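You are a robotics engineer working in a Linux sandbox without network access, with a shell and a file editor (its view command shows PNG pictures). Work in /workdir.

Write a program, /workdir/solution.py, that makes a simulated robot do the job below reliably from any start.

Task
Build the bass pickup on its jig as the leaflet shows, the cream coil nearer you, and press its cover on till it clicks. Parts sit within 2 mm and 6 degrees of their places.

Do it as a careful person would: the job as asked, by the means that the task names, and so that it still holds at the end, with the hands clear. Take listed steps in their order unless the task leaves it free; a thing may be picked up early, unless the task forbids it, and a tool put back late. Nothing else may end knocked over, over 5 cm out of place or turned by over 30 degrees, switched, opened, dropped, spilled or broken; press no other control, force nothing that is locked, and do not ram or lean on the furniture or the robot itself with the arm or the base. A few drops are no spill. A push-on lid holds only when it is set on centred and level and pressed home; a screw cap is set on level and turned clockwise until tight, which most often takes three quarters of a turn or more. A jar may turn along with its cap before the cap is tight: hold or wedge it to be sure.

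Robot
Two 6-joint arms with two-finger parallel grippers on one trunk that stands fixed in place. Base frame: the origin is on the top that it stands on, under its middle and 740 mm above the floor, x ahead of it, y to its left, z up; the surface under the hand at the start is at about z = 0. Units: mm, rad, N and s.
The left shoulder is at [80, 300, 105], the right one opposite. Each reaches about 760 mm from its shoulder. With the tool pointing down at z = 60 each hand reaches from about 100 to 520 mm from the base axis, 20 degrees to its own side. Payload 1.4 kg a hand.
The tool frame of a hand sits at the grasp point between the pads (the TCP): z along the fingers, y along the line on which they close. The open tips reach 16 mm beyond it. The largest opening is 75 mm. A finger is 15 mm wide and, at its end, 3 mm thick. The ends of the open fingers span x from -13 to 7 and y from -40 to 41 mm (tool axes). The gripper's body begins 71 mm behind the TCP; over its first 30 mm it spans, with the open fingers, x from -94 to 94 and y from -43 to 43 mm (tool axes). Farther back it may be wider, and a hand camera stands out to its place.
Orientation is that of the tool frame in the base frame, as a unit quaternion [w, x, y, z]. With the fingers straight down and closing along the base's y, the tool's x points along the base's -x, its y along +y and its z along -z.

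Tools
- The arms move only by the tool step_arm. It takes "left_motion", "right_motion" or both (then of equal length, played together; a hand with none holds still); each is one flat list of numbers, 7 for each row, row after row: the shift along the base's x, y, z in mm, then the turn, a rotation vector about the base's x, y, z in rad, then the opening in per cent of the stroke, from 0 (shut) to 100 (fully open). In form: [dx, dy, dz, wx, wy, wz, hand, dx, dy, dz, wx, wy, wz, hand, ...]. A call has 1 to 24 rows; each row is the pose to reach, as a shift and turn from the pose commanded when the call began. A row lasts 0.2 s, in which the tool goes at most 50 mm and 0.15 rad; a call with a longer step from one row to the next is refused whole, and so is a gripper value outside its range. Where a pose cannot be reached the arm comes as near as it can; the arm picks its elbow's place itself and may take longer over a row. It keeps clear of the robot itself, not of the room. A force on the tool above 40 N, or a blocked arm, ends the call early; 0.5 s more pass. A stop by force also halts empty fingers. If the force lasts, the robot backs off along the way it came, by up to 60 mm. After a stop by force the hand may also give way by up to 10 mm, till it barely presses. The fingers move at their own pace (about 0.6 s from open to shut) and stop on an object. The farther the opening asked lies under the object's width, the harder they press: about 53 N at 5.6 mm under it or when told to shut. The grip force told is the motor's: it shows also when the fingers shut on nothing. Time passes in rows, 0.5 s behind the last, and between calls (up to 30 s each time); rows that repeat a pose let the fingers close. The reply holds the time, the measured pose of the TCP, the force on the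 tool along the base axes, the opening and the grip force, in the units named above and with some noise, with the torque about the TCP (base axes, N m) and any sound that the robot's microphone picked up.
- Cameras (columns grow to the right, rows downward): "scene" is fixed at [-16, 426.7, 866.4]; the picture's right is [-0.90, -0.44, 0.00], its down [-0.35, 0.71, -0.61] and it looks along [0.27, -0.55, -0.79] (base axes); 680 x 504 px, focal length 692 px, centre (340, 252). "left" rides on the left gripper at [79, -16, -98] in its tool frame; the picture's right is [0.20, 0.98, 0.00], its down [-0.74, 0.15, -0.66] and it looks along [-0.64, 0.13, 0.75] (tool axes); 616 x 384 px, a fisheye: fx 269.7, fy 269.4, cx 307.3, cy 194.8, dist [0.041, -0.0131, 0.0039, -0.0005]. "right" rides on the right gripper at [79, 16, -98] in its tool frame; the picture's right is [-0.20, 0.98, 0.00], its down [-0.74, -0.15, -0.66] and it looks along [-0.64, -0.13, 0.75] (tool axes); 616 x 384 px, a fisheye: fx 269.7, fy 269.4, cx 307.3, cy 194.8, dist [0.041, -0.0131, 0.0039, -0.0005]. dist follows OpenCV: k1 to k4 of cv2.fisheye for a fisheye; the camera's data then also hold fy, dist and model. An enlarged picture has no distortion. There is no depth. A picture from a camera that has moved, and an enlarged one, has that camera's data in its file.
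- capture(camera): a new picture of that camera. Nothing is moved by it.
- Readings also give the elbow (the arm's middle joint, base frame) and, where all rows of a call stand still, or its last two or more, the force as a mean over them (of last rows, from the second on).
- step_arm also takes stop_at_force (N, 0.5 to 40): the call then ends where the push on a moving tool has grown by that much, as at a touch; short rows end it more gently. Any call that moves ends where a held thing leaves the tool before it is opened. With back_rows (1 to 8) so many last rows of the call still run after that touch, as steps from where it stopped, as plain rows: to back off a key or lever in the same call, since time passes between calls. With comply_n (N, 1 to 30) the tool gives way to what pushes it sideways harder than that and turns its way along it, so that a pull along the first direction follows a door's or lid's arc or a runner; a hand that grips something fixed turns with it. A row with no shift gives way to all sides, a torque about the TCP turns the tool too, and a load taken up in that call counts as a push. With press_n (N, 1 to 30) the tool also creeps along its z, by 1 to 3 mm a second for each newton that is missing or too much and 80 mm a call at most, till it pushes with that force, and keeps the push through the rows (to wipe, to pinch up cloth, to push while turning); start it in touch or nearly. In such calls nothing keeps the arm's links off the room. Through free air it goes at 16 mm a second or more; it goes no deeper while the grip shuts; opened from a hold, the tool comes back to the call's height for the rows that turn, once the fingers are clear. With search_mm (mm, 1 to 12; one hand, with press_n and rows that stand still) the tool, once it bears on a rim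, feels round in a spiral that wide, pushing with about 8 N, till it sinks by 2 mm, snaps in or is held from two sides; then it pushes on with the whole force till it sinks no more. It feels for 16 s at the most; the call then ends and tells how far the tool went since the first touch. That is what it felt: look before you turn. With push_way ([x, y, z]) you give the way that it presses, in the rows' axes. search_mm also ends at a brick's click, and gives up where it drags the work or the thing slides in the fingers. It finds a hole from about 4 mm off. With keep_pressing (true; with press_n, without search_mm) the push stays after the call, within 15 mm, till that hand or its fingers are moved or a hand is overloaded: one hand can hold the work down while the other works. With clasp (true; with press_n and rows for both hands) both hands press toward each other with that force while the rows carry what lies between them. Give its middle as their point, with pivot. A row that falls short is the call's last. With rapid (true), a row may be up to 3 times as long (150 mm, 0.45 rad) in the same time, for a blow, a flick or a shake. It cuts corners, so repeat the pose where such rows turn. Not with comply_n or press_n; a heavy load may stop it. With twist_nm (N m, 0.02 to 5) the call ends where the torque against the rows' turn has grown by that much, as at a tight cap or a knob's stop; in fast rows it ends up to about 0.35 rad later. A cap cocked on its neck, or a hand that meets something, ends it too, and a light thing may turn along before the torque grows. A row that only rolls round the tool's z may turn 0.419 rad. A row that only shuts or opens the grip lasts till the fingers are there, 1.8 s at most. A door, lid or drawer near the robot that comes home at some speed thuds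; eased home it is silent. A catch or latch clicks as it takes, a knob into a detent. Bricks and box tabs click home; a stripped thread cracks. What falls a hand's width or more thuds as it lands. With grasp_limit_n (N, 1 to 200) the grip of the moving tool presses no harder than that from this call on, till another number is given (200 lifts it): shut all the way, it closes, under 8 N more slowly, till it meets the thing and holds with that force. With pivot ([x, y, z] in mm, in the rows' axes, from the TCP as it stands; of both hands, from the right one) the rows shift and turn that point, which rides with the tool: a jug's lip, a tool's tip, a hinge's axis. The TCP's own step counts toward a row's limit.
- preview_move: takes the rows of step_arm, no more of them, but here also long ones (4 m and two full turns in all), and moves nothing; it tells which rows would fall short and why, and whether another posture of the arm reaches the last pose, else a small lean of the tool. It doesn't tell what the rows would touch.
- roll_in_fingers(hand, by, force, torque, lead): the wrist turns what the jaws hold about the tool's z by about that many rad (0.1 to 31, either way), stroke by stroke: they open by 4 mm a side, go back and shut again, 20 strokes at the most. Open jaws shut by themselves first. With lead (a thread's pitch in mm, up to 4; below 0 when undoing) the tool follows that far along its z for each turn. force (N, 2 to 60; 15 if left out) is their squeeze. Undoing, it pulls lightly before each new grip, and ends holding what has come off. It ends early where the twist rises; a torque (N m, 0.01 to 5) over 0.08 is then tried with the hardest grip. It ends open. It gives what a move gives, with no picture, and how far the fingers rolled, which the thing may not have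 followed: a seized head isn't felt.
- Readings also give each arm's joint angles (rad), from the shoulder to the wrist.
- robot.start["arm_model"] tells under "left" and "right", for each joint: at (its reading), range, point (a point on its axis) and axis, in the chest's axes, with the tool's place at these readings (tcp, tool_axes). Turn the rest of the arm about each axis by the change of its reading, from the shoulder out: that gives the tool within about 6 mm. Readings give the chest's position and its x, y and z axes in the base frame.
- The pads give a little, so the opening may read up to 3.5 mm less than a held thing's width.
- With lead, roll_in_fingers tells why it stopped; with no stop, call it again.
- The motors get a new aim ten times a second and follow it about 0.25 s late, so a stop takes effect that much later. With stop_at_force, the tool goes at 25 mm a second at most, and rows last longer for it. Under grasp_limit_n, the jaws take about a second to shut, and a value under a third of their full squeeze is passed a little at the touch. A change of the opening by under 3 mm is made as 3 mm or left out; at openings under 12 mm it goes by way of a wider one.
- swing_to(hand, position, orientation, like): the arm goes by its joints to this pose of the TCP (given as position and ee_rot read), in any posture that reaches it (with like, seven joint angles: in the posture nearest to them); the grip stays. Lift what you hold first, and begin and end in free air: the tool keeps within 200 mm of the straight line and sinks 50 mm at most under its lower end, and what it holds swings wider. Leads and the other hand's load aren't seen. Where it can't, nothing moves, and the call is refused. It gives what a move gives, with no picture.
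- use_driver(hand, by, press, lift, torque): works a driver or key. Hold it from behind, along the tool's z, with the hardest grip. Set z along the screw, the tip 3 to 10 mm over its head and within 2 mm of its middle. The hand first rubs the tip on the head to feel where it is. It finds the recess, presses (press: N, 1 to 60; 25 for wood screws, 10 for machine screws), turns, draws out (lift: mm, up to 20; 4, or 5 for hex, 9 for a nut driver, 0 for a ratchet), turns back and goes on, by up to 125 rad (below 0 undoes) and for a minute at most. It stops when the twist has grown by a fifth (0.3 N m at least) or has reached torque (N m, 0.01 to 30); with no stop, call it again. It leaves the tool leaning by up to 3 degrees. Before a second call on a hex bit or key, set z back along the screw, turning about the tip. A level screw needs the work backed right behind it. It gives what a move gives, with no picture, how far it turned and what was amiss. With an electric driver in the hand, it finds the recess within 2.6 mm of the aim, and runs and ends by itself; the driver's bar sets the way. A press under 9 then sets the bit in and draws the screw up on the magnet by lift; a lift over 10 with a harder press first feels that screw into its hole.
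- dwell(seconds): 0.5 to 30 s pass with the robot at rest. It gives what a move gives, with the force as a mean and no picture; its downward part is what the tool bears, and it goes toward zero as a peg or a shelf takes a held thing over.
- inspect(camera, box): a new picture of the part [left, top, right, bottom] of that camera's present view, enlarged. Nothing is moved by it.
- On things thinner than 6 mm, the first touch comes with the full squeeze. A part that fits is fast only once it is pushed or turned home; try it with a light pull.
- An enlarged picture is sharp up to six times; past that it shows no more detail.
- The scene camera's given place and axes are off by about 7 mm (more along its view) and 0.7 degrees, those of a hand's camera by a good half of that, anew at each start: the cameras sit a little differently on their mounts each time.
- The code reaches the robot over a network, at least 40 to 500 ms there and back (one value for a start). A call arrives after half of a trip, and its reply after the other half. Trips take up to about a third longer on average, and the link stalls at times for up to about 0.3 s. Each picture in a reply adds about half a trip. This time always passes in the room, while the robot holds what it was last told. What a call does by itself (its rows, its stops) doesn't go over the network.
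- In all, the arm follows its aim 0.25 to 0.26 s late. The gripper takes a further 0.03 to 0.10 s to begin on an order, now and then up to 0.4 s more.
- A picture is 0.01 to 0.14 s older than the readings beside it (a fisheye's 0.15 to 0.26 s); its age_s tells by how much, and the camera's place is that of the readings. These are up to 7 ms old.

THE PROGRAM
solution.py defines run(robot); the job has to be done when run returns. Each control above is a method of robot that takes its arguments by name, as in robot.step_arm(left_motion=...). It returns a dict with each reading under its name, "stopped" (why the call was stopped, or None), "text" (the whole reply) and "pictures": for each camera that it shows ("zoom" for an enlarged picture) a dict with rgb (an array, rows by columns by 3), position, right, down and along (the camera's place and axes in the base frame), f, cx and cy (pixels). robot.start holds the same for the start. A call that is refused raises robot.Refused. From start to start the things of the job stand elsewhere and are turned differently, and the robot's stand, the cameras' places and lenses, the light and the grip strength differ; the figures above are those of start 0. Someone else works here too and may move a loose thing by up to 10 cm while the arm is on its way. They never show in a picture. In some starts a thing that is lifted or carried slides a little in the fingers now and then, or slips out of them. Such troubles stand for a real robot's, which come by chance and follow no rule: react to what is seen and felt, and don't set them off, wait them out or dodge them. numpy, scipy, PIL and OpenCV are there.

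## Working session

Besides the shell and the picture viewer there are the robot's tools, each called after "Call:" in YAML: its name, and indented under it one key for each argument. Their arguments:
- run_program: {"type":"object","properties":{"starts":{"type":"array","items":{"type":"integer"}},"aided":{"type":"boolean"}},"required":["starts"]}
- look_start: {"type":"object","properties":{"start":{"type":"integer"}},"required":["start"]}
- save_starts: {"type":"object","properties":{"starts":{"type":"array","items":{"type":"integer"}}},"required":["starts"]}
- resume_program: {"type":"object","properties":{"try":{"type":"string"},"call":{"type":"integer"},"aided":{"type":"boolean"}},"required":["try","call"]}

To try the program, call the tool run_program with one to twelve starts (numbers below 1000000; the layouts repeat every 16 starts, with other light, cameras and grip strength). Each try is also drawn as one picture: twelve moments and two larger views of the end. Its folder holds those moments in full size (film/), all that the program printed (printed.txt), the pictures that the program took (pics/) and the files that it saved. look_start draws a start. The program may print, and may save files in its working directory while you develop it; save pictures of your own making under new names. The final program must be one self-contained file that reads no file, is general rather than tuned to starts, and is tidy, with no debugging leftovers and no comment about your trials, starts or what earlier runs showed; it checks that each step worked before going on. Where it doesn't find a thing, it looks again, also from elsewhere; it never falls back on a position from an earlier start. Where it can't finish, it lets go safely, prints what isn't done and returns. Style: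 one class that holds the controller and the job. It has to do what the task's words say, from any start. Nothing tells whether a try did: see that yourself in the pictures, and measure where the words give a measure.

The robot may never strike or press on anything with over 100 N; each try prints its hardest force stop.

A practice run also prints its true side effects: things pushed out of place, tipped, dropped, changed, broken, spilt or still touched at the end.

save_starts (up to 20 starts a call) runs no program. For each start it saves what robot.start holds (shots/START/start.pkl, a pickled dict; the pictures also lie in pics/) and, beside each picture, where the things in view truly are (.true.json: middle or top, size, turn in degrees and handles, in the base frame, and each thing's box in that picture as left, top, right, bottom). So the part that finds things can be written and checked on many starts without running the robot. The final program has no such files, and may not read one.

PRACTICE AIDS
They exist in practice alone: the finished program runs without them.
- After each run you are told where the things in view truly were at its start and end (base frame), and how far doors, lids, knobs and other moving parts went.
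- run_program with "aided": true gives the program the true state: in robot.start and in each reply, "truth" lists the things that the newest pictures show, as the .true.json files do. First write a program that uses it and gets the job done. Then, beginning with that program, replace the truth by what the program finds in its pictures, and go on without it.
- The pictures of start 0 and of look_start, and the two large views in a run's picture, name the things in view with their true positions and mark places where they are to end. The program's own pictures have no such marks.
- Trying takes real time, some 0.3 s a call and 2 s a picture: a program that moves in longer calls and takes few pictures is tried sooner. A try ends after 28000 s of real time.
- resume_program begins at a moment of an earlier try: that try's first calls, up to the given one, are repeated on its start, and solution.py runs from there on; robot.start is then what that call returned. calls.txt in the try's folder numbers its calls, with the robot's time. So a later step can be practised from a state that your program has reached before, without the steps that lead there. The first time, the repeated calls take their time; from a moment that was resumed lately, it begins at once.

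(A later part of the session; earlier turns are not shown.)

Call:
run_program:
  starts: [143,140,135]

```text
start 143: the program ran to its end; ended at 749 s after 574 calls; force stops 0; side effects: none; picture: runs/027_start143/film.png
truly, at the start (base frame, mm): base plate middle [185.0, 16.0, 7.0], turned -179.0 degrees; bar magnet middle [274.0, -14.0, 18.0], turned -90.0 degrees; maple spacer middle [363.0, -132.0, 18.0], turned -90.0 degrees; maple spacer middle [329.0, -132.0, 18.0], turned -90.0 degrees; cream coil middle [416.0, -259.0, 7.0], turned -88.0 degrees; black coil middle [8.0, -88.0, 7.0], turned 27.0 degrees; pole piece middle [351.0, -354.0, 12.0], turned -162.0 degrees; pole piece middle [-19.0, -149.0, 12.0], turned 74.0 degrees; pole piece middle [338.0, -78.0, 20.0], turned -174.0 degrees; pole piece middle [110.0, -238.0, 12.0], turned -140.0 degrees; pole piece middle [424.0, -78.0, 12.0], turned 7.0 degrees; pole piece middle [16.0, -149.0, 12.0], turned -46.0 degrees; pole piece middle [257.0, -248.0, 20.0], turned 102.0 degrees; pole piece middle [309.0, -167.0, 20.0], turned 174.0 degrees; pickup cover middle [202.0, -297.0, 11.0], turned -94.0 degrees; leaflet middle [541.0, 423.0, 133.0], turned -90.0 degrees
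truly, at the end (base frame, mm): base plate middle [167.0, -132.0, 25.0], turned -90.0 degrees; bar magnet middle [167.0, -133.0, 23.0], turned -90.0 degrees; maple spacer middle [187.0, -133.0, 23.0], turned -90.0 degrees; maple spacer middle [148.0, -133.0, 23.0], turned -90.0 degrees; cream coil middle [416.0, -259.0, 7.0], turned -88.0 degrees; black coil middle [-71.0, -149.0, 7.0], turned 27.0 degrees; pole piece middle [351.0, -354.0, 12.0], turned -162.0 degrees; pole piece middle [-19.0, -149.0, 12.0], turned 74.0 degrees; pole piece middle [338.0, -78.0, 20.0], turned -174.0 degrees; pole piece middle [110.0, -238.0, 12.0], turned -140.0 degrees; pole piece middle [424.0, -78.0, 12.0], turned 7.0 degrees; pole piece middle [16.0, -149.0, 12.0], turned -46.0 degrees; pole piece middle [257.0, -248.0, 20.0], turned 102.0 degrees; pole piece middle [309.0, -167.0, 20.0], turned 174.0 degrees; pickup cover middle [202.0, -297.0, 11.0], turned -94.0 degrees; long tone bar middle [351.0, 555.0, 7.0], turned 0.0 degrees
Trying again: the magnet slipped out of the fingers.
Trying again: the fingers did not get down beside the magnet.
Trying again: the fingers did not get down beside the magnet.
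Trying again: the magnet slipped out of the fingers.
Trying again: the hand did not get where it was sent.
Trying again: the hand did not get where it was sent.
Trying again: the hand did not get where it was sent.
Trying again: the hand did not get where it was sent.
Trying again: the hand did not get where it was sent.
Trying again: the hand did not get where it was sent.
Trying again: the hand did not get where it was sent.
Trying again: the hand did not get where it was sent.
Trying again: the hand did not get where it was sent.
Trying again: the hand did not get where it was sent.
Stopped: the black coil could not be put in its place. Not fitted: black coil, cream coil, pole, pole, pole, pole, pole, pole, pole, pole, cover.

start 140: the program ran to its end; ended at 1157 s after 603 calls; force stops 0; side effects: none; picture: runs/027_start140/film.png
truly, at the start (base frame, mm): base plate middle [454.0, -231.0, 11.0], turned -89.0 degrees; bar magnet middle [324.0, 36.0, 18.0], turned -90.0 degrees; maple spacer middle [413.0, -82.0, 18.0], turned -90.0 degrees; maple spacer middle [379.0, -82.0, 18.0], turned -90.0 degrees; cream coil middle [114.0, 109.0, 7.0], turned -96.0 degrees; black coil middle [98.0, -85.0, 7.0], turned -46.0 degrees; pole piece middle [288.0, 89.0, 5.0], turned 91.0 degrees; pole piece middle [310.0, -211.0, 20.0], turned 87.0 degrees; pole piece middle [387.0, 32.0, 20.0], turned -37.0 degrees; pole piece middle [166.0, -261.0, 12.0], turned 138.0 degrees; pole piece middle [468.0, 17.0, 12.0], turned 23.0 degrees; pole piece middle [151.0, -185.0, 12.0], turned -125.0 degrees; pole piece middle [226.0, 66.0, 12.0], turned 13.0 degrees; pole piece middle [272.0, -286.0, 12.0], turned 37.0 degrees; pickup cover middle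 [352.0, -347.0, 11.0], turned -178.0 degrees; soundhole humidifier middle [408.0, -418.0, 37.0], turned -90.0 degrees
truly, at the end (base frame, mm): base plate middle [217.0, -82.0, 25.0], turned 90.0 degrees; bar magnet middle [217.0, -82.0, 23.0], turned -90.0 degrees; maple spacer middle [197.0, -82.0, 23.0], turned -90.0 degrees; cream coil middle [206.0, -83.0, 33.0], turned -90.0 degrees; black coil middle [228.0, -83.0, 32.0], turned 90.0 degrees; pole piece middle [105.0, -72.0, 5.0], turned 150.0 degrees; pole piece middle [205.0, -73.0, 32.0], turned 82.0 degrees; pole piece middle [206.0, -92.0, 32.0], turned -158.0 degrees; pole piece middle [228.0, -73.0, 32.0], turned 168.0 degrees; pole piece middle [228.0, -111.0, 32.0], turned 170.0 degrees; pole piece middle [205.0, -54.0, 32.0], turned -55.0 degrees; pole piece middle [228.0, -92.0, 32.0], turned -169.0 degrees; pole piece middle [228.0, -54.0, 32.0], turned 10.0 degrees; pickup cover middle [352.0, -347.0, 11.0], turned -178.0 degrees; long tone bar middle [401.0, 605.0, 7.0], turned 0.0 degrees; short tone bar middle [229.0, 643.0, 7.0], turned 0.0 degrees
Trying again: the plate slipped out of the fingers.
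Trying again: the pole is not where it was seen.
Trying again: the pole is not where it was seen.
Trying again: the pole is not where it was seen.
Trying again: the pole is not where it was seen.
Trying again: the pole is not where it was seen.
Trying again: the pole is not where it was seen.
Trying again: the pole is not where it was seen.
Trying again: the fingers did not get down beside the pole.
Trying again: no grasp of the pole is within reach.
Trying again: no grasp of the pole is within reach.
Stopped: the pole could not be put in its place. Not fitted: pole, cover.

start 135: the program ran to its end; ended at 1390 s after 666 calls; force stops 0; side effects: none; picture: runs/027_start135/film.png
truly, at the start (base frame, mm): base plate middle [440.0, -13.0, 22.0], turned -89.0 degrees; bar magnet middle [375.0, -15.0, 18.0], turned -89.0 degrees; maple spacer middle [466.0, -131.0, 18.0], turned -89.0 degrees; maple spacer middle [432.0, -132.0, 18.0], turned -89.0 degrees; cream coil middle [82.0, -88.0, 7.0], turned 18.0 degrees; black coil middle [160.0, 59.0, 7.0], turned -107.0 degrees; pole piece middle [322.0, -262.0, 12.0], turned -161.0 degrees; pole piece middle [161.0, -62.0, 12.0], turned 142.0 degrees; pole piece middle [369.0, -249.0, 20.0], turned 36.0 degrees; pole piece middle [189.0, -99.0, 12.0], turned -105.0 degrees; pole piece middle [446.0, -337.0, 5.0], turned 0.0 degrees; pole piece middle [451.0, -363.0, 12.0], turned 25.0 degrees; pole piece middle [369.0, -130.0, 20.0], turned 179.0 degrees; pole piece middle [385.0, -159.0, 20.0], turned -34.0 degrees; pickup cover middle [212.0, -297.0, 11.0], turned -118.0 degrees; guitar polish bottle middle [399.0, -468.0, 45.0], turned -90.0 degrees
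truly, at the end (base frame, mm): base plate middle [267.0, -132.0, 25.0], turned -90.0 degrees; bar magnet middle [267.0, -132.0, 23.0], turned -90.0 degrees; maple spacer middle [286.0, -132.0, 23.0], turned 90.0 degrees; maple spacer middle [248.0, -134.0, 24.0], turned -90.0 degrees; cream coil middle [256.0, -132.0, 33.0], turned 90.0 degrees; black coil middle [279.0, -132.0, 32.0], turned -90.0 degrees; pole piece middle [279.0, -123.0, 32.0], turned -56.0 degrees; pole piece middle [279.0, -161.0, 32.0], turned 52.0 degrees; pole piece middle [256.0, -123.0, 32.0], turned 34.0 degrees; pole piece middle [279.0, -104.0, 32.0], turned 102.0 degrees; pole piece middle [256.0, -161.0, 32.0], turned -10.0 degrees; pole piece middle [279.0, -142.0, 32.0], turned -65.0 degrees; pole piece middle [256.0, -104.0, 32.0], turned -138.0 degrees; pole piece middle [256.0, -142.0, 32.0], turned -35.0 degrees; pickup cover middle [267.0, -133.0, 32.0], turned -90.0 degrees; pickup parts board middle [420.0, -132.0, 8.0], turned -89.0 degrees
Trying again: the magnet does not show in its seat.
Trying again: the cream coil slipped out of the fingers.
The pickup is built and its cover has clicked home.
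```

```bash
cd /workdir; grep -v "  fit" runs/027_start143/notes.txt | cut -c1-220 | sed -n 1,400p | awk '$1>150' | head -230
```

```text
151 mat 7790.17 268 [ 313.9 -136.1]
151 border [ 1.   -0.02  0.  ] 446.39 226.51
151 border [-0.02 -1.    0.  ] 412.70 400.70
151 found cover [ 197.3  -301.3    -1.06    0.69] [ 195.79 -319.79   -1.46    0.14]
151 found black coil [  7.58 -87.48   2.65   0.65] [ -9.86 -95.71   2.     0.12]
151 found cream coil [ 412.29 -267.19   -2.15    0.76] [ 410.77 -245.86    0.59    0.13]
151 found magnet [244.86 -43.61  12.43   0.39] [227.01 -55.96  17.63   0.35]
151 found spacer [ 361.65 -137.69   14.27    0.74] [ 327.51 -137.8    14.08    0.73] [232.85 260.94  13.08   0.48]
151 poles 14,-149,12:0.61 -21,-148,12:0.58 422,-84,12:0.56 106,-240,12:0.55 305,-172,20:0.47 344,-361,12:0.45 252,-253,20:0.43 442,198,12:0.35 336,-83,20:0.35 91,-402,4:0.20 -41,-253,4:0.17 109,-385,4:0.16
151 == magnet [244.86 -43.61  12.43] 0.43 259.30
151 plan 0.28 0.43 88.75 28 0.00 0
153 track 0.99
153 plan 3.36 1.00 89.03 20 0.00 0
155 track 0.97
157 track 0.96
160   touch 1 5.99 [-0.2 -0.1  3. ]
160 felt -1.98 [-0.2 -0.1  3. ]
164 !! stopped in row 4 (right hand): the force on the tool changed by as much as was asked; the commanded pose now lies on the row's line, as far along as the tool got stopped in row 4 (right hand): the force on the too
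164 down [ 0.58 -2.12  6.79] [-0.9 -2.2 -0.2]
164 SETBACK the fingers did not get down beside the magnet 
164 == magnet [241.05 -45.66  -0.12] 2.41 292.90
165 plan 4.23 2.41 88.85 17 0.00 0
167 track 1.00
169 track 1.00
172   touch 1 6.08 [-0.1  1.1  4.9]
172 felt 0.12 [-0.1  1.1  4.9]
176 down [-0.34 -0.    1.55] [-0.3 -0.8 -0.3]
177 down [ 0.33  0.18 -0.45] [ 0.2 -0.6  0.1]
178 grip 11.20 32.50
178 grasp [ 0.   -0.51  0.   -0.08  0.    0.11]
180 held 0.97 [-0.01  0.08 -0.04 -0.13  0.03  0.04] [0.97 0.   0.  ]
181 !! stopped in row 5 (right hand): the held thing left the tool; the commanded pose is now the measured one stopped in row 5 (right hand): the held thing left the tool; the commanded pose is now the measured one
181 SETBACK the magnet slipped out of the fingers 
205 mat 7759.85 268 [ 313.9 -136.1]
205 border [ 1.   -0.02  0.  ] 446.39 231.40
205 border [-0.02 -1.    0.  ] 412.70 415.99
205 found cover [ 197.01 -301.24   -0.74    0.69] [ 200.03 -282.35   -1.76    0.12]
205 found black coil [  7.31 -87.54   2.6    0.65] [ 24.39 -79.21   1.99   0.11]
205 found cream coil [ 412.17 -267.07   -1.95    0.75] [ 410.4  -244.43    1.34    0.13]
205 found magnet [ 176.67 -126.53   14.01    0.51] [ 177.26 -117.51   12.44    0.36]
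205 found spacer [ 361.57 -138.15   13.82    0.74] [ 327.53 -138.04   13.65    0.71] [ 357.37 -236.66   17.13    0.35]
205 poles 14,-149,12:0.59 -21,-148,12:0.57 422,-85,12:0.53 106,-240,12:0.53 252,-253,20:0.49 343,-362,12:0.45 305,-172,20:0.44 336,-83,20:0.33 440,198,12:0.30 92,-402,4:0.22 -40,-253,4:0.16 115,176,4:0.16
205 == magnet [ 176.67 -126.53   14.01] 0.62 353.40
206 preview every row is in reach
206 plan 16.78 0.62 109.15 20 0.00 0
208 track 1.00
208 plan 0.31 1.37 108.66 28 0.00 0
210 track 1.00
212 track 0.94
216   touch 2 27.59 [-1.  -0.9  4. ]
216 felt -1.58 [-1.  -0.9  4. ]
220 down [0.24 0.16 0.75] [ 0.3 -0.9  0.9]
221 grip 10.90 30.40
221 grasp [ 0.    0.82  0.   -0.02  0.    0.04]
223 held 0.88 [-0.44 -0.08 -0.    0.09 -0.1   0.08] [0.88 0.88 0.  ]
229   touch 2 19.40 [-0.1  1.5  3.9]
229 jig -0.48
232 held 0.97 [ 0.08 -0.01  0.06 -0.02 -0.04  0.05] [0.97 0.   0.  ]
232 aim [ 0.19  0.13 36.62 -0.48  2.89  0.8 ] 2.31
234 held 0.99 [-0.01 -0.02  0.06 -0.04 -0.08  0.05] [0.99 0.   0.  ]
234 aim [-0.97  0.13  5.97  0.25  0.16 -0.21] 1.38
236 held 0.99 [ 0.   -0.    0.05 -0.05 -0.07  0.01] [0.99 0.   0.  ]
236 aim [ 0.46 -0.01  6.63 -0.02 -0.07 -0.14] 0.15
241   touch 4 23.23 [-1.1 -1.3  1.6]
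245   touch 0 22.79 [ 0.5 -0.5  5.2]
245 HEIGHT 1.36 0.80 [ 0.5 -0.5  5.2]
251   touch 2 20.30 [1.7 1.4 4.2]
251 jig 0.61
254 held 0.91 [ 0.47 -0.02  0.07 -0.01  0.14  0.12] [0.91 0.91 0.  ]
254 aim [ 0.68 -1.27 14.32  0.22  3.14  0.02] 1.89
256 held 0.85 [ 0.09 -0.    0.03 -0.02  0.08  0.09] [0.85 0.71 0.  ]
256 aim [-1.5   1.51  7.02 -0.15  0.27 -0.36] 1.98
258 held 0.89 [-0.01  0.01  0.02 -0.02  0.04  0.05] [0.89 0.68 0.  ]
258 aim [-0.02  0.08  6.6   0.31  0.01  0.2 ] 0.48
262   touch 3 22.61 [-0.5  0.2  4.2]
266   touch 0 22.42 [-0.8  0.7  3.1]
266 HEIGHT -0.04 0.80 [-0.8  0.7  3.1]
269 SEAT [ 0.18  0.24  0.02 -0.08 -0.08 -0.23] 0.38 0.08 [0.97 0.97 0.96 0.96]
269 == spacer [ 361.57 -138.15   13.82] 1.00 497.70
270 plan 0.56 1.00 88.77 21.00 0.00 0
272 track 1.00
274 track 0.84
277   touch 1 18.79 [-0.6  0.   2.6]
277 felt -1.22 [-0.6  0.   2.6]
281 down [-0.43  0.36  0.63] [-1.6 -1.4 -0.7]
282 grip 3.90 36.80
282 grasp [ 0.    0.33  0.    0.01  0.   -0.01]
284 held 0.70 [-0.22 -0.11  0.01  0.17 -0.01  0.14] [0.7  0.68 0.88]
290   touch 2 19.64 [0.1 1.3 3.6]
290 jig -0.35
293 held 0.87 [-0.01  0.01 -0.01 -0.02 -0.02  0.03] [0.87 0.85 0.  ]
293 aim [-2.32 -1.81 35.31 -0.09  3.73  0.99] 4.72
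295 held 1.00 [ 0.01 -0.02  0.    0.03 -0.02  0.02] [1. 0. 0.]
295 aim [-1.15  1.21  6.65  0.    0.41 -0.29] 1.59
297 held 1.00 [ 0.01 -0.   -0.    0.01 -0.02 -0.  ] [1. 0. 0.]
297 aim [ 0.58  0.02  6.04  0.1  -0.07 -0.15] 0.21
300   touch 2 23.55 [1.  1.8 3.1]
304   touch 0 21.78 [-0.1  0.3  4.8]
304 HEIGHT 0.10 0.80 [-0.1  0.3  4.8]
307 SEAT [ 0.33  0.21 -0.02 -0.02  0.15 -0.17] 0.34 0.11 [0.94 0.92 0.8  0.8 ]
307 == spacer [ 327.53 -138.04   13.65] 1.23 569.20
308 plan 0.51 1.23 88.86 21.00 0.00 0
310 track 1.00
312 track 0.77
315   touch 1 18.71 [0.5 0.1 3.9]
315 felt -0.68 [0.5 0.1 3.9]
319 down [-0.29 -0.15 -0.06] [-0.1 -1.4  1.7]
320 grip 3.90 37.20
320 grasp [ 0.   -0.54  0.    0.09 -0.    0.22]
322 held 0.95 [ 0.42 -0.15  0.07  0.25  0.09  0.26] [0.95 0.   0.  ]
323 preview every row is in reach
329   touch 2 20.26 [-0.6 -0.5  4.2]
329 jig 0.92
332 held 0.95 [ 0.02 -0.   -0.    0.01 -0.02  0.  ] [0.95 0.   0.  ]
332 aim [-1.33  0.73 34.24 -0.27  3.69  0.3 ] 3.66
334 held 0.95 [ 0.01  0.01 -0.01  0.01 -0.03 -0.01] [0.95 0.   0.  ]
334 aim [-0.08  0.27  6.48  0.24  0.2   0.25] 0.52
338   touch 3 23.31 [0.7 2.4 2.3]
343   touch 1 21.56 [-0.3  0.9  5.5]
343 HEIGHT -0.73 0.80 [-0.3  0.9  5.5]
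346 SEAT [ 0.48  0.39  0.43 -0.02 -0.1  -0.01] 0.48 0.49 [0.8  0.8  0.69 0.7 ]
346 == black coil [  7.31 -87.54   2.6 ] 0.33 641.90
348 preview right hand would fall short: row 10, 11, 12, 13, 14, 15, 16, 17, 18, 19, 20, 21 (row 10: the arm would meet the robot's body; short by 53.0 mm and 0.262 rad; another post
349 preview right hand would fall short: row 6, 7, 8, 9, 10, 11, 12, 13, 14, 15, 16, 17, 18 (row 6: the arm would meet the robot's body; short by 8.0 mm and 0.122 rad; another postur
350 preview right hand would fall short: row 6, 7, 8, 9, 10, 11, 12, 13, 14, 15, 16, 17, 18, 19, 20, 21 (row 6: the arm would meet the robot's body; short by 47.0 mm and 0.384 rad; a
351 preview right hand would fall short: row 4, 5, 6, 7, 8, 9, 10, 11, 12, 13, 14, 15, 16, 17, 18, 19, 20, 21 (row 4: the arm would meet the robot's body; short by 11.0 mm and 0.087 
352 preview right hand would fall short: row 9, 10, 11, 12, 13, 14, 15, 16, 17, 18, 19, 20, 21 (row 9: the arm would meet the robot's body; short by 4.0 mm and 0.035 rad; another pos
353 preview right hand would fall short: row 6, 7, 8, 9, 10, 11, 12, 13, 14 (row 6: the arm would meet the robot's body; short by 56.0 mm and 0.332 rad; another posture of the arm re
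354 preview right hand would fall short: row 10, 11, 12, 13, 14, 15, 16, 17, 18, 19, 20, 21 (row 10: the arm would meet the robot's body; short by 36.0 mm and 0.157 rad; another post
355 preview right hand would fall short: row 8, 9, 10, 11, 12, 13, 14, 15, 16, 17, 18 (row 8: the arm would meet the robot's body; short by 30.0 mm and 0.279 rad; no clear posture re
356 preview right hand would fall short: row 10, 11, 12, 13, 14, 15, 16, 17, 18, 19, 20, 21 (row 10: the arm would meet the robot's body; short by 45.0 mm and 0.314 rad; another post
357 preview right hand would fall short: row 5, 6, 7, 8, 9, 10, 11, 12, 13, 14, 15, 16, 17, 18, 19, 20, 21 (row 5: the arm would meet the robot's body; short by 15.0 mm and 0.122 rad
358 preview right hand would fall short: row 5, 6, 7, 8, 9, 10, 11, 12, 13, 14, 15, 16, 17, 18, 19, 20, 21 (row 5: the arm would meet the robot's body; short by 20.0 mm and 0.209 rad
359 preview every row is in reach
359 plan 133.85 28.32 25.50 30 0.00 11
360 preview every row is in reach
362 track 1.00
363 preview right hand would fall short: row 6, 7 (row 6: the arm would meet the robot's body; short by 37.0 mm and 0.175 rad; another posture of the arm reaches the last pose)
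364 preview right hand would fall short: row 6, 7 (row 6: the arm would meet the robot's body; short by 55.0 mm and 0.279 rad; another posture of the arm reaches the last pose)
365 preview right hand would fall short: row 6, 7 (row 6: the arm would meet the robot's body; short by 11.0 mm and 0.052 rad; another posture of the arm reaches the last pose)
366 preview right hand would fall short: row 5, 6, 7, 8, 9, 10, 11, 12, 13, 14 (row 5: the arm would meet the robot's body; short by 9.0 mm and 0.192 rad; another posture of the arm 
367 preview right hand would fall short: row 7, 8, 9, 10, 11, 12, 13, 14 (row 7: the arm would meet the robot's body; short by 40.0 mm and 5.969 rad; no clear posture reaches the las
368 preview right hand would fall short: row 7 (row 7: the arm would meet the robot's body; short by 46.0 mm and 6.056 rad; another posture of the arm reaches the last pose)
368 plan 5.34 19.15 -153.82 38 0.00 6
369 preview right hand would fall short: row 10, 11, 12, 13, 14 (row 10: the arm would meet the robot's body; short by 25.0 mm and 0.122 rad; another posture of the arm reaches the l
370 preview right hand would fall short: row 10, 11, 12, 13, 14 (row 10: the arm would meet the robot's body; short by 13.0 mm and 0.262 rad; another posture of the arm reaches the l
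371 preview right hand would fall short: row 9, 10, 11, 12, 13, 14 (row 9: the arm would meet the robot's body; short by 25.0 mm and 0.244 rad; another posture of the arm reaches the
372 preview right hand would fall short: row 2, 3, 4, 5, 6, 7, 8, 9, 10, 11, 12, 13, 14 (row 2: the arm would meet the robot's body; short by 28.0 mm and 0.209 rad; another posture o
373 preview right hand would fall short: row 2, 3, 4, 5, 6, 7 (row 2: the arm would meet the robot's body; short by 25.0 mm and 0.454 rad; another posture of the arm reaches the last
374 preview right hand would fall short: row 1, 2, 3, 4, 5, 6, 7, 8, 9, 10, 11, 12, 13, 14 (row 1: the arm would meet the robot's body; short by 14.0 mm and 0.052 rad; another postur
375 preview right hand would fall short: row 1, 2, 3, 4, 5, 6, 7, 8, 9, 10, 11, 12, 13, 14 (row 1: the arm would meet the robot's body; short by 9.0 mm and 0.105 rad; another posture
376 !! None right hand out of reach, approached as far as the arm can: row 19 (row 19: the arm would meet the robot's body; short by 8.0 mm and 0.035 rad)
377 !! None right hand out of reach, approached as far as the arm can: row 1 (row 1: the arm would meet the robot's body; short by 25.0 mm and 0.122 rad)
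377 SETBACK the hand did not get where it was sent 
377 == black coil [ -33.66 -119.23    5.72] 1.06 663.80
378 preview right hand would fall short: row 5, 6, 7, 8, 9, 10, 11, 12, 13, 14, 15, 16, 17, 18 (row 5: the arm would meet the robot's body; short by 18.0 mm and 0.122 rad; another po
379 preview right hand would fall short: row 5, 6, 7, 8, 9, 10, 11, 12, 13, 14, 15, 16, 17, 18 (row 5: the arm would meet the robot's body; short by 25.0 mm and 0.14 rad; another pos
380 preview right hand would fall short: row 5, 6, 7, 8, 9, 10, 11, 12, 13, 14, 15, 16, 17, 18 (row 5: the arm would meet the robot's body; short by 11.0 mm and 0.087 rad; another po
381 preview right hand would fall short: row 5, 6, 7, 8, 9, 10, 11, 12, 13, 14, 15, 16, 17, 18 (row 5: the arm would meet the robot's body; short by 29.0 mm and 0.157 rad; another po
382 preview right hand would fall short: row 6, 7, 8, 9, 10, 11, 12, 13, 14, 15, 16, 17, 18 (row 6: the arm would meet the robot's body; short by 15.0 mm and 0.122 rad; no clear post
383 preview right hand would fall short: row 6, 7, 8, 9, 10, 11, 12, 13, 14, 15, 16, 17, 18 (row 6: the arm would meet the robot's body; short by 46.0 mm and 0.314 rad; another postu
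384 preview right hand would fall short: row 12, 13, 14, 15, 16, 17, 18 (row 12: the arm would meet the robot's body; short by 10.0 mm and 0.0 rad; no clear posture reaches the last 
385 preview right hand would fall short: row 5, 6 (row 5: the arm would meet the robot's body; short by 32.0 mm and 0.157 rad; another posture of the arm reaches the last pose)
386 preview right hand would fall short: row 5, 6, 7, 8, 9, 10, 11, 12, 13, 14, 15, 16, 17, 18 (row 5: the arm would meet the robot's body; short by 25.0 mm and 0.157 rad; another po
387 preview right hand would fall short: row 1, 2, 3, 4, 5, 6, 7, 8, 9, 10, 11, 12, 13, 14, 15, 16, 17, 18, 19, 20, 21 (row 1: the arm would meet the robot's body; short by 26.0 mm a
387 plan 8.24 19.15 -153.82 38 0.00 10
388 preview right hand would fall short: row 8, 9, 10, 11, 12, 13, 14, 15, 16, 17, 18, 19, 20, 21 (row 8: the arm would meet the robot's body; short by 10.0 mm and 0.052 rad; another
389 preview right hand would fall short: row 4, 5, 6, 7, 8, 9, 10, 11, 12, 13, 14 (row 4: the arm would meet the robot's body; short by 11.0 mm and 0.052 rad; another posture of the 
390 preview right hand would fall short: row 4, 5, 6, 7, 8, 9, 10, 11, 12, 13, 14 (row 4: the arm would meet the robot's body; short by 11.0 mm and 0.052 rad; another posture of the 
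391 preview right hand would fall short: row 4, 5, 6, 7, 8, 9, 10, 11, 12, 13, 14 (row 4: the arm would meet the robot's body; short by 11.0 mm and 0.052 rad; another posture of the 
392 preview right hand would fall short: row 8, 9, 10, 11, 12, 13, 14 (row 8: the arm would meet the robot's body; short by 37.0 mm and 0.175 rad; another posture of the arm reaches 
393 preview right hand would fall short: row 8, 9, 10, 11, 12, 13, 14 (row 8: the arm would meet the robot's body; short by 37.0 mm and 0.175 rad; another posture of the arm reaches 
394 preview right hand would fall short: row 8, 9, 10, 11, 12, 13, 14 (row 8: the arm would meet the robot's body; short by 37.0 mm and 0.175 rad; another posture of the arm reaches 
395 preview right hand would fall short: row 1, 2, 3, 4, 5, 6, 7, 8, 9, 10, 11, 12, 13, 14 (row 1: the arm would meet the robot's body; short by 26.0 mm and 0.122 rad; another postur
396 preview right hand would fall short: row 1, 2, 3, 4, 5, 6, 7, 8, 9, 10, 11, 12, 13, 14 (row 1: the arm would meet the robot's body; short by 26.0 mm and 0.122 rad; another postur
397 preview right hand would fall short: row 1, 2, 3, 4, 5, 6, 7, 8, 9, 10, 11, 12, 13, 14 (row 1: the arm would meet the robot's body; short by 26.0 mm and 0.122 rad; another postur
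398 preview right hand would fall short: row 1, 2, 3, 4, 5, 6, 7 (row 1: the arm would meet the robot's body; short by 26.0 mm and 0.122 rad; another posture of the arm reaches the l
399 preview right hand would fall short: row 8, 9, 10, 11, 12, 13, 14 (row 8: the arm would meet the robot's body; short by 26.0 mm and 0.122 rad; another posture of the arm reaches 
400 preview right hand would fall short: row 8, 9, 10, 11, 12, 13, 14 (row 8: the arm would meet the robot's body; short by 26.0 mm and 0.122 rad; another posture of the arm reaches 
401 preview right hand would fall short: row 8, 9, 10, 11, 12, 13, 14 (row 8: the arm would meet the robot's body; short by 26.0 mm and 0.122 rad; another posture of the arm reaches 
402 !! None right hand out of reach, approached as far as the arm can: row 3 (row 3: the arm would meet the robot's body; short by 10.0 mm and 0.052 rad) / the right forearm leant on
403 !! None right hand out of reach, approached as far as the arm can: row 1 (row 1: the arm would meet the robot's body; short by 27.0 mm and 0.122 rad) / the right forearm leant on
403 SETBACK the hand did not get where it was sent 
403 == black coil [ -33.66 -119.23    5.72] 1.06 673.90
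404 preview right hand would fall short: row 1, 2, 3, 4, 5, 6, 7, 8, 9, 10, 11, 12, 13, 14 (row 1: the arm would meet the robot's body; short by 4.0 mm and 0.087 rad; another posture
405 preview right hand would fall short: row 4, 5, 6, 7, 8, 9, 10, 11, 12, 13, 14 (row 4: the arm would meet the robot's body; short by 25.0 mm and 0.122 rad; another posture of the 
406 preview right hand would fall short: row 1, 2, 3, 4, 5, 6, 7, 8, 9, 10, 11, 12, 13, 14 (row 1: the arm would meet the robot's body; short by 6.0 mm and 0.122 rad; another posture
407 preview right hand would fall short: row 4, 5, 6, 7, 8, 9, 10, 11, 12, 13, 14 (row 4: the arm would meet the robot's body; short by 23.0 mm and 0.122 rad; another posture of the 
408 preview right hand would fall short: row 1, 2, 3, 4, 5, 6, 7, 8, 9, 10, 11, 12, 13, 14, 15, 16, 17, 18, 19, 20, 21 (row 1: the arm would meet the robot's body; short by 21.0 mm a
409 preview right hand would fall short: row 1, 2, 3, 4, 5, 6, 7, 8, 9, 10, 11, 12, 13, 14 (row 1: the arm would meet the robot's body; short by 7.0 mm and 0.157 rad; another posture
410 preview right hand would fall short: row 1, 2, 3, 4, 5, 6, 7, 8, 9, 10, 11, 12, 13, 14, 15, 16, 17, 18, 19, 20, 21 (row 1: the arm would meet the robot's body; short by 18.0 mm a
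411 preview right hand would fall short: row 1, 2, 3, 4, 5, 6, 7, 8, 9, 10, 11, 12, 13, 14 (row 1: the arm would meet the robot's body; short by 36.0 mm and 0.82 rad; another posture
412 preview right hand would fall short: row 4, 5, 6, 7, 8, 9, 10, 11, 12, 13, 14 (row 4: the arm would meet the robot's body; short by 21.0 mm and 0.122 rad; another posture of the 
413 preview right hand would fall short: row 1, 2, 3, 4, 5, 6, 7, 8, 9, 10, 11, 12, 13, 14 (row 1: the arm would meet the robot's body; short by 39.0 mm and 0.803 rad; another postur
414 preview right hand would fall short: row 1, 2, 3, 4, 5, 6, 7, 8, 9, 10, 11, 12, 13, 14 (row 1: the arm would meet the robot's body; short by 35.0 mm and 0.803 rad; another postur
414 plan 9.34 19.15 -153.82 38 0.00 11
415 preview right hand would fall short: row 1, 2, 3, 4, 5, 6, 7 (row 1: the arm would meet the robot's body; short by 26.0 mm and 0.122 rad; another posture of the arm reaches the l
416 preview right hand would fall short: row 1, 2, 3, 4, 5, 6, 7, 8, 9, 10, 11, 12, 13, 14 (row 1: the arm would meet the robot's body; short by 23.0 mm and 0.122 rad; another postur
417 preview right hand would fall short: row 1, 2, 3, 4, 5, 6, 7, 8, 9, 10, 11, 12, 13, 14 (row 1: the arm would meet the robot's body; short by 23.0 mm and 0.105 rad; another postur
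418 preview right hand would fall short: row 8, 9, 10, 11, 12, 13, 14 (row 8: the arm would meet the robot's body; short by 26.0 mm and 0.105 rad; another posture of the arm reaches 
419 preview right hand would fall short: row 1, 2, 3, 4, 5, 6, 7, 8, 9, 10, 11, 12, 13, 14 (row 1: the arm would meet the robot's body; short by 26.0 mm and 0.105 rad; another postur
420 preview right hand would fall short: row 1, 2, 3, 4, 5, 6, 7, 8, 9, 10, 11, 12, 13, 14 (row 1: the arm would meet the robot's body; short by 10.0 mm and 0.0 rad; another posture 
421 preview right hand would fall short: row 1, 2, 3, 4, 5, 6, 7, 8, 9, 10, 11, 12, 13, 14 (row 1: the arm would meet the robot's body; short by 10.0 mm and 0.0 rad; another posture 
422 !! None right hand out of reach, approached as far as the arm can: row 1 (row 1: the arm would meet the robot's body; short by 25.0 mm and 0.122 rad)
423 !! None right hand out of reach, approached as far as the arm can: row 1 (row 1: the arm would meet the robot's body; short by 26.0 mm and 0.122 rad)
423 SETBACK the hand did not get where it was sent 
423 == black coil [ -33.66 -119.23    5.72] 1.06 681.70
424 preview right hand would fall short: row 4, 5, 6, 7, 8, 9, 10, 11, 12, 13, 14 (row 4: the arm would meet the robot's body; short by 23.0 mm and 0.122 rad; another posture of the 
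425 preview right hand would fall short: row 4, 5, 6, 7, 8, 9, 10, 11, 12, 13, 14 (row 4: the arm would meet the robot's body; short by 25.0 mm and 0.122 rad; another posture of the 
426 preview right hand would fall short: row 1, 2, 3, 4, 5, 6, 7, 8, 9, 10, 11, 12, 13, 14 (row 1: the arm would meet the robot's body; short by 5.0 mm and 0.122 rad; another posture
427 preview right hand would fall short: row 4, 5, 6, 7, 8, 9, 10, 11, 12, 13, 14 (row 4: the arm would meet the robot's body; short by 23.0 mm and 0.122 rad; another posture of the 
428 preview right hand would fall short: row 1, 2, 3, 4, 5, 6, 7, 8, 9, 10, 11, 12, 13, 14 (row 1: the arm would meet the robot's body; short by 8.0 mm and 0.175 rad; no clear postur
429 preview right hand would fall short: row 1, 2, 3, 4, 5, 6, 7, 8, 9, 10, 11, 12, 13, 14 (row 1: the arm would meet the robot's body; short by 7.0 mm and 0.157 rad; another posture
430 preview right hand would fall short: row 1, 2, 3, 4, 5, 6, 7, 8, 9, 10, 11, 12, 13, 14, 15, 16, 17, 18, 19, 20, 21 (row 1: the arm would meet the robot's body; short by 18.0 mm a
431 preview right hand would fall short: row 1, 2, 3, 4, 5, 6, 7, 8, 9, 10, 11, 12, 13, 14 (row 1: the arm would meet the robot's body; short by 36.0 mm and 0.82 rad; another posture
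432 preview right hand would fall short: row 4, 5, 6, 7, 8, 9, 10, 11, 12, 13, 14 (row 4: the arm would meet the robot's body; short by 21.0 mm and 0.122 rad; another posture of the 
433 preview right hand would fall short: row 1, 2, 3, 4, 5, 6, 7, 8, 9, 10, 11, 12, 13, 14 (row 1: the arm would meet the robot's body; short by 39.0 mm and 0.803 rad; another postur
434 preview right hand would fall short: row 1, 2, 3, 4, 5, 6, 7, 8, 9, 10, 11, 12, 13, 14 (row 1: the arm would meet the robot's body; short by 35.0 mm and 0.803 rad; another postur
434 plan 12.24 19.15 -153.82 38 0.00 11
435 preview right hand would fall short: row 1, 2, 3, 4, 5, 6, 7, 8, 9, 10, 11, 12, 13, 14 (row 1: the arm would meet the robot's body; short by 24.0 mm and 0.122 rad; another postur
436 preview right hand would fall short: row 1, 2, 3, 4, 5, 6, 7, 8, 9, 10, 11, 12, 13, 14 (row 1: the arm would meet the robot's body; short by 24.0 mm and 0.122 rad; another postur
437 preview right hand would fall short: row 1, 2, 3, 4, 5, 6, 7 (row 1: the arm would meet the robot's body; short by 27.0 mm and 0.122 rad; another posture of the arm reaches the l
438 preview right hand would fall short: row 8, 9, 10, 11, 12, 13, 14 (row 8: the arm would meet the robot's body; short by 27.0 mm and 0.122 rad; another posture of the arm reaches 
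439 preview right hand would fall short: row 1, 2, 3, 4, 5, 6, 7, 8, 9, 10, 11, 12, 13, 14 (row 1: the arm would meet the robot's body; short by 27.0 mm and 0.122 rad; another postur
440 preview right hand would fall short: row 1, 2, 3, 4, 5, 6, 7, 8, 9, 10, 11, 12, 13, 14 (row 1: the arm would meet the robot's body; short by 10.0 mm and 0.0 rad; another posture 
441 preview right hand would fall short: row 1, 2, 3, 4, 5, 6, 7, 8, 9, 10, 11, 12, 13, 14 (row 1: the arm would meet the robot's body; short by 10.0 mm and 0.0 rad; another posture 
442 !! None right hand out of reach, approached as far as the arm can: row 1 (row 1: the arm would meet the robot's body; short by 24.0 mm and 0.122 rad)
443 !! None right hand out of reach, approached as far as the arm can: row 1 (row 1: the arm would meet the robot's body; short by 26.0 mm and 0.122 rad)
443 SETBACK the hand did not get where it was sent 
443 == black coil [ -33.66 -119.23    5.72] 1.06 689.70
```

View /workdir/runs/027_start143/film.png

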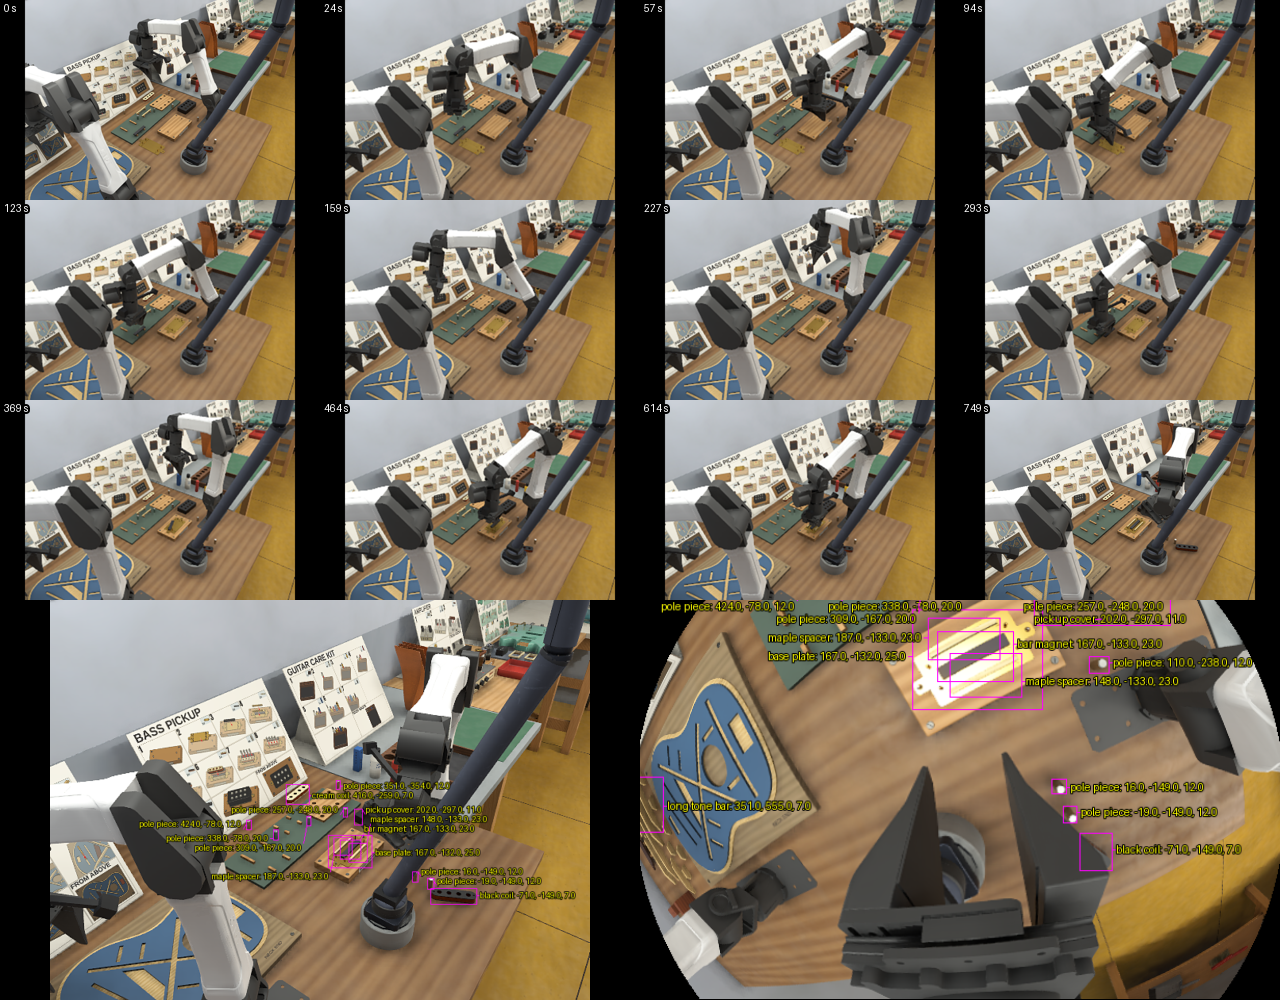

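```bash
cd /workdir; grep -n "leant" -r runs/027_start143/*.txt | cut -c1-400 | head -5; sed -n '400,404p' runs/027_start143/calls.txt | cut -c1-600; grep -v "  fit" runs/027_start143/notes.txt | cut -c1-200 | awk '$1<=128 && $1>40' | grep -v "aim\|touch"
```

```text
runs/027_start143/notes.txt:430:402 !! None right hand out of reach, approached as far as the arm can: row 3 (row 3: the arm would meet the robot's body; short by 10.0 mm and 0.052 rad) / the right forearm leant on
runs/027_start143/notes.txt:431:403 !! None right hand out of reach, approached as far as the arm can: row 1 (row 1: the arm would meet the robot's body; short by 27.0 mm and 0.122 rad) / the right forearm leant on
400 671.6 s preview_move
401 671.8 s preview_move
402 673.0 s step_arm
403 673.9 s step_arm
404 674.2 s preview_move
42 fingers 1.00
44 fingers 0.97
44 cal 10 [ 0.23  0.47  0.53  1.93 -0.39] [-3.03  5.06 -6.87] [ 165.06 -134.6 ] 1.13
44 mat 7601.74 268 [ 313.9 -136.1]
44 border [ 1.   -0.02  0.  ] 446.39 224.16
44 border [-0.02 -1.    0.  ] 412.70 419.04
44 found plate [185.2   13.08   1.13   0.74] [204.86  13.52   6.62   0.07]
44 found cover [ 197.29 -301.44   -0.69    0.7 ] [ 198.97 -282.28   -0.97    0.19]
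44 found black coil [  7.35 -87.59   2.45   0.64] [ -9.71 -95.29   2.34   0.16]
44 found cream coil [ 412.42 -267.41   -2.31    0.76] [ 411.85 -247.26   -0.41    0.15]
44 found magnet [274.78 -18.5   13.92   0.65] [ 437.15 -416.07    9.83    0.13]
44 found spacer [ 327.83 -138.13   13.59    0.79] [ 362.03 -138.37   13.8     0.73] [305.01 327.43  15.11   0.41]
44 poles 14,-149,12:0.68 422,-85,12:0.58 -21,-148,12:0.58 106,-241,12:0.56 344,-361,12:0.47 252,-253,20:0.43 305,-172,20:0.42 336,-83,20:0.35 440,198,12:0.26 100,-390,12:0.21 116,163,4:0.19 -38,-141,4
44 == plate [185.2   13.08   1.13] 0.73 61.80
45 preview every row is in reach
45 plan 1.57 0.73 0.35 70 1.00 0
47 track 1.00
49 track 1.00
52 felt -0.87 [1.2 0.4 2.5]
56 down [-0.13 -0.87  1.02] [0.5 0.6 3.9]
57 down [-0.46 -0.6   0.82] [-0.6 -1.9  2.6]
58 grip 53.20 40.70
58 grasp [ 0.    0.46 -0.    0.01  0.   -0.26]
60 held 1.00 [ 0.39 -0.07  0.33  0.04  0.06 -0.27] [1. 0. 0.]
62 held 0.97 [-0.04  0.02  0.    0.13  0.1   0.01] [0.97 0.   0.  ]
64 held 0.96 [-0.02 -0.03  0.08 -0.09  0.01 -0.06] [0.96 0.   0.  ]
66 at [-0.27 -0.32  0.45 -0.13  0.13  0.03] [-0.6  1.   3.6]
66 HEIGHT 0.45 3.80 [-0.6  1.   3.6]
69 SEAT [ 0.14  0.2   0.34 -0.48  0.35  0.25] 0.42 0.87 [0.98 0.97 0.97 0.62]
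69 == magnet [274.78 -18.5   13.92] 0.30 119.10
70 plan 0.27 0.30 88.65 28 0.00 0
72 track 0.91
74 track 0.98
77 felt -0.25 [-0.6  0.6  3.1]
81 down [-0.06 -0.36  1.46] [ 0.7 -0.5 -0.1]
82 down [-0.41 -0.42 -0.93] [-1.5 -1.7 -0.3]
83 down [-0.21 -0.32 -0.93] [-0.5 -1.3  0.6]
84 down [1.06 1.06 0.85] [-0.7 -1.9  0.6]
85 grip 10.90 30.40
85 grasp [ 0.    1.35  0.   -0.05  0.    0.05]
87 held 1.00 [ 0.32 -0.05  0.06  0.05 -0.03 -0.03] [1. 0. 0.]
88 !! stopped in row 4 (right hand): the held thing left the tool; the commanded pose is now the measured one stopped in row 4 (right hand): the held thing left the tool; the commanded pose is now the
88 SETBACK the magnet slipped out of the fingers 
112 mat 7767.10 268 [ 313.9 -136.1]
112 border [ 1.   -0.02  0.  ] 446.39 225.07
112 border [-0.02 -1.    0.  ] 412.70 399.40
112 found cover [ 197.08 -301.58   -0.8     0.69] [ 200.32 -281.63   -1.44    0.14]
112 found black coil [  7.51 -87.28   2.82   0.65] [ 24.86 -78.99   2.75   0.12]
112 found cream coil [ 412.22 -266.75   -1.41    0.71] [ 411.48 -246.86   -0.6     0.13]
112 found magnet [227.28 -55.    17.23   0.32] [247.49 -40.85  21.88   0.29]
112 found spacer [ 361.68 -137.93   13.99    0.73] [ 327.67 -138.14   13.67    0.72] [233.48 260.3   13.36   0.49]
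112 poles 14,-149,12:0.63 -21,-148,12:0.59 106,-240,12:0.56 422,-84,12:0.56 252,-254,20:0.48 343,-362,12:0.47 305,-172,20:0.43 441,198,12:0.35 336,-83,20:0.32 90,-403,4:0.23 -39,-253,4:0.17 106,-388,4
112 == magnet [227.28 -55.    17.23] 0.99 181.90
112 plan 0.60 0.99 89.29 28 0.00 0
114 track 1.00
114 plan 1.25 0.56 88.98 28 0.00 0
116 track 1.00
118 track 0.92
122 felt -4.70 [0.2 0.9 4.7]
126 !! stopped in row 3 (right hand): the force on the tool changed by as much as was asked; the commanded pose now lies on the row's line, as far along as the tool got stopped in row 3 (right hand): 
126 down [ 1.32 -0.55  6.08] [-0.2 -0.2  1. ]
126 SETBACK the fingers did not get down beside the magnet 
```

```bash
cd /workdir; grep -v "  fit" runs/027_start140/notes.txt | cut -c1-170 | grep -v "aim\|touch\|held\|grasp \[\|found\|border\|mat \|down \[" | awk '$1>330'
```

```text
332 SEAT [ 0.17 -0.04  0.65  0.03  0.09  0.  ] 0.17 0.66 [0.93 0.43 0.18 0.24]
332 == pole [473.1  15.9   0. ] 0.00 585.20
332 plan 3.06 10.00 150.00 25.50 4.33 0
334 track 0.96
336 track 0.93
339 grip 8.20 41.20
349 at [0.   0.01 3.1  0.3  1.75 0.15] [-1.8 -1.7  3.8]
349 HEIGHT 3.10 9.33 [-1.8 -1.7  3.8]
352 SEAT [ 0.12 -0.35  1.05  0.2   0.06  0.  ] 0.35 1.07 [0.99 0.97 0.38 0.38]
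352 == pole [ 155.1 -185.1    0. ] 0.00 636.20
353 preview every row is in reach
353 plan 1.80 0.00 -75.00 25.50 3.25 0
354 preview every row is in reach
356 track 0.93
358 track 0.99
361 grip 7.90 41.60
369 at [-1.03  0.16  2.38  0.53 -0.4   0.04] [-0.3 -1.5  5. ]
369 HEIGHT 2.37 9.33 [-0.3 -1.5  5. ]
372 SEAT [-0.14  0.01  0.08  0.02 -0.09 -0.  ] 0.14 0.09 [0.97 0.48 0.59 0.34]
372 == pole [ 314.1 -212.1    8. ] 0.00 679.50
372 plan 2.22 0.00 -15.00 25.50 3.25 0
374 track 0.51
374 plan 19.86 42.00 23.63 25.50 7.58 0
376 track 0.83
376 plan 2.22 0.00 0.00 25.50 3.25 0
378 track 0.94
380 track 0.96
383 grip 7.90 42.00
391 at [-0.83  0.29  2.55  1.09 -0.09 -0.9 ] [1.1 0.9 5.6]
391 HEIGHT 2.55 9.33 [1.1 0.9 5.6]
394 SEAT [-0.14  0.    0.06  0.02 -0.09  0.  ] 0.14 0.07 [1.   0.4  0.35 0.29]
394 == pole [393.1  31.9   8. ] 0.00 730.50
394 plan 2.22 0.00 120.00 25.50 3.25 0
396 track 0.95
398 track 0.97
402 grip 8.20 40.70
411 at [-0.31  0.18  2.07  0.43  0.19 -0.97] [ 1.3 -1.6  3.9]
411 HEIGHT 2.07 9.33 [ 1.3 -1.6  3.9]
414 SEAT [-0.22  0.03  0.5   0.01 -0.12  0.  ] 0.22 0.51 [0.97 0.52 0.36 0.28]
414 == pole [282.1   90.9    4.75] 90.00 780.50
414 plan 19.81 42.00 -0.00 25.50 7.58 0
415 preview every row is in reach
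417 track 0
417 SETBACK the pole is not where it was seen 
440 poles 294,90,4:0.47 184,166,12:0.21 -40,58,4:0.21 500,-187,12:0.20 -36,-245,4:0.18 498,55,12:0.15 -3,-259,4:0.14 498,126,12:0.12 305,167,12:0.12 -33,-208,4:0.11 -33,-
440 == pole [282.1   90.9    4.75] 90.00 822.20
440 plan 23.81 42.00 -0.00 25.50 7.58 0
442 track 0
442 SETBACK the pole is not where it was seen 
466 poles 294,90,4:0.45 127,-365,12:0.25 -40,56,4:0.21 185,166,12:0.19 -36,-245,4:0.18 -5,-258,4:0.15 497,54,12:0.14 498,126,12:0.12 305,167,12:0.11 -34,-218,4:0.11 332,1
466 == pole [ 127.1 -365.1    0. ] 0.00 876.40
467 preview every row is in reach
467 plan 8.97 28.00 45.00 25.50 6.50 0
468 preview every row is in reach
470 track 0
470 SETBACK the pole is not where it was seen 
470 == pole [282.1   90.9    4.75] 90.00 898.80
470 plan 27.81 42.00 -0.00 25.50 7.58 0
472 track 0
472 SETBACK the pole is not where it was seen 
496 poles 294,90,4:0.46 -40,56,4:0.21 185,166,12:0.20 -38,-244,4:0.18 497,55,12:0.14 -3,-259,4:0.14 138,-351,4:0.14 497,124,12:0.11 376,178,12:0.11 344,169,12:0.10 319,-2
496 == pole [282.1   90.9    4.75] 90.00 942.40
496 plan 31.81 42.00 -0.00 25.50 7.58 0
498 track 0
498 SETBACK the pole is not where it was seen 
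522 poles 294,90,4:0.50 128,-364,12:0.25 -39,57,4:0.22 184,167,12:0.20 -37,-244,4:0.18 497,55,12:0.14 -4,-258,4:0.14 15,-269,12:0.13 497,125,12:0.11 -34,-218,4:0.11 237,1
522 == pole [ 128.1 -364.1    0. ] 0.00 997.80
523 preview every row is in reach
523 plan 9.94 28.00 30.00 25.50 6.50 0
524 preview every row is in reach
526 track 0
526 SETBACK the pole is not where it was seen 
526 == pole [282.1   90.9    4.75] 90.00 1021.00
526 plan 35.81 42.00 -0.00 25.50 7.58 0
528 track 0
528 SETBACK the pole is not where it was seen 
552 poles 294,90,4:0.47 -40,56,4:0.20 501,-192,12:0.20 185,166,12:0.18 -38,-243,4:0.17 136,-354,4:0.17 498,53,12:0.14 -2,-259,4:0.13 488,-361,12:0.13 497,126,12:0.13 157,
552 == pole [282.1   90.9    4.75] 90.00 1065.40
552 plan 0.95 0.00 -0.00 25.50 0 0
554 track 0.87
558 bench 1.18
559 grip 8.20 39.40
559 aside [116.1  -59.71   4.75] 60.00
562 preview every row is in reach
571 preview every row is in reach
571 plan 21.54 35.00 60.00 25.50 8.67 0
572 preview every row is in reach
574 track 0.86
575 preview every row is in reach
578 !! None right hand out of reach, approached as far as the arm can: row 1 (row 1: the arm would meet the robot's body; short by 4.0 mm and 0.0 rad)
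579 !! None right hand out of reach, approached as far as the arm can: row 2 (row 2: the arm would meet the robot's body; short by 6.0 mm and 0.0 rad)
579 SETBACK the fingers did not get down beside the pole 
579 == pole [113.76 -61.08   4.76] 90.00 1119.10
581 preview right hand would fall short: row 13, 14, 15, 16, 17, 18, 19, 20, 21 (row 13: the arm would meet the robot's body; short by 6.0 mm and 0.0 rad; no clear postur
581 SETBACK no grasp of the pole is within reach 
581 == pole [113.76 -61.08   4.76] 90.00 1121.70
582 preview every row is in reach
582 plan 0.56 0.00 62.03 25.50 0 0
583 preview every row is in reach
585 track 0.86
590 bench 1.03
591 grip 8.20 39.90
591 aside [116.1  -59.71   4.75] 60.00
593 preview every row is in reach
602 preview right hand would fall short: row 15 (row 15: the arm would meet the robot's body; short by 3.0 mm and 0.0 rad; another posture of the arm reaches the last pos
602 SETBACK no grasp of the pole is within reach 
602 STOP Traceback (most recent call last):
  File "solution.py", line 1666, in run
    self.build(kind, self.parts(host, built=True)[0], local)
    ~~~~~~~~~~^^^^^^^^^^^^^^^^^^^^^^^^^^^^^^^^^^^^^^^^^^^^^^
  File "solution.py", line 1742, in build
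    try: return super().build(*a)
                ~~~~~~~~~~~~~^^^^
  File "solution.py", line 1637, in build
    raise self.Setback(f"the {kind} could not be put in its place")
<run_path>.PickupBuilder.Setback: the pole could not be put in its place
603 END t 1157.00
```

```bash
cd /workdir; python3 dev/show.py 027_140 -s420 -raw 417 442 554 374 376 574
```

```text
(no output)
```

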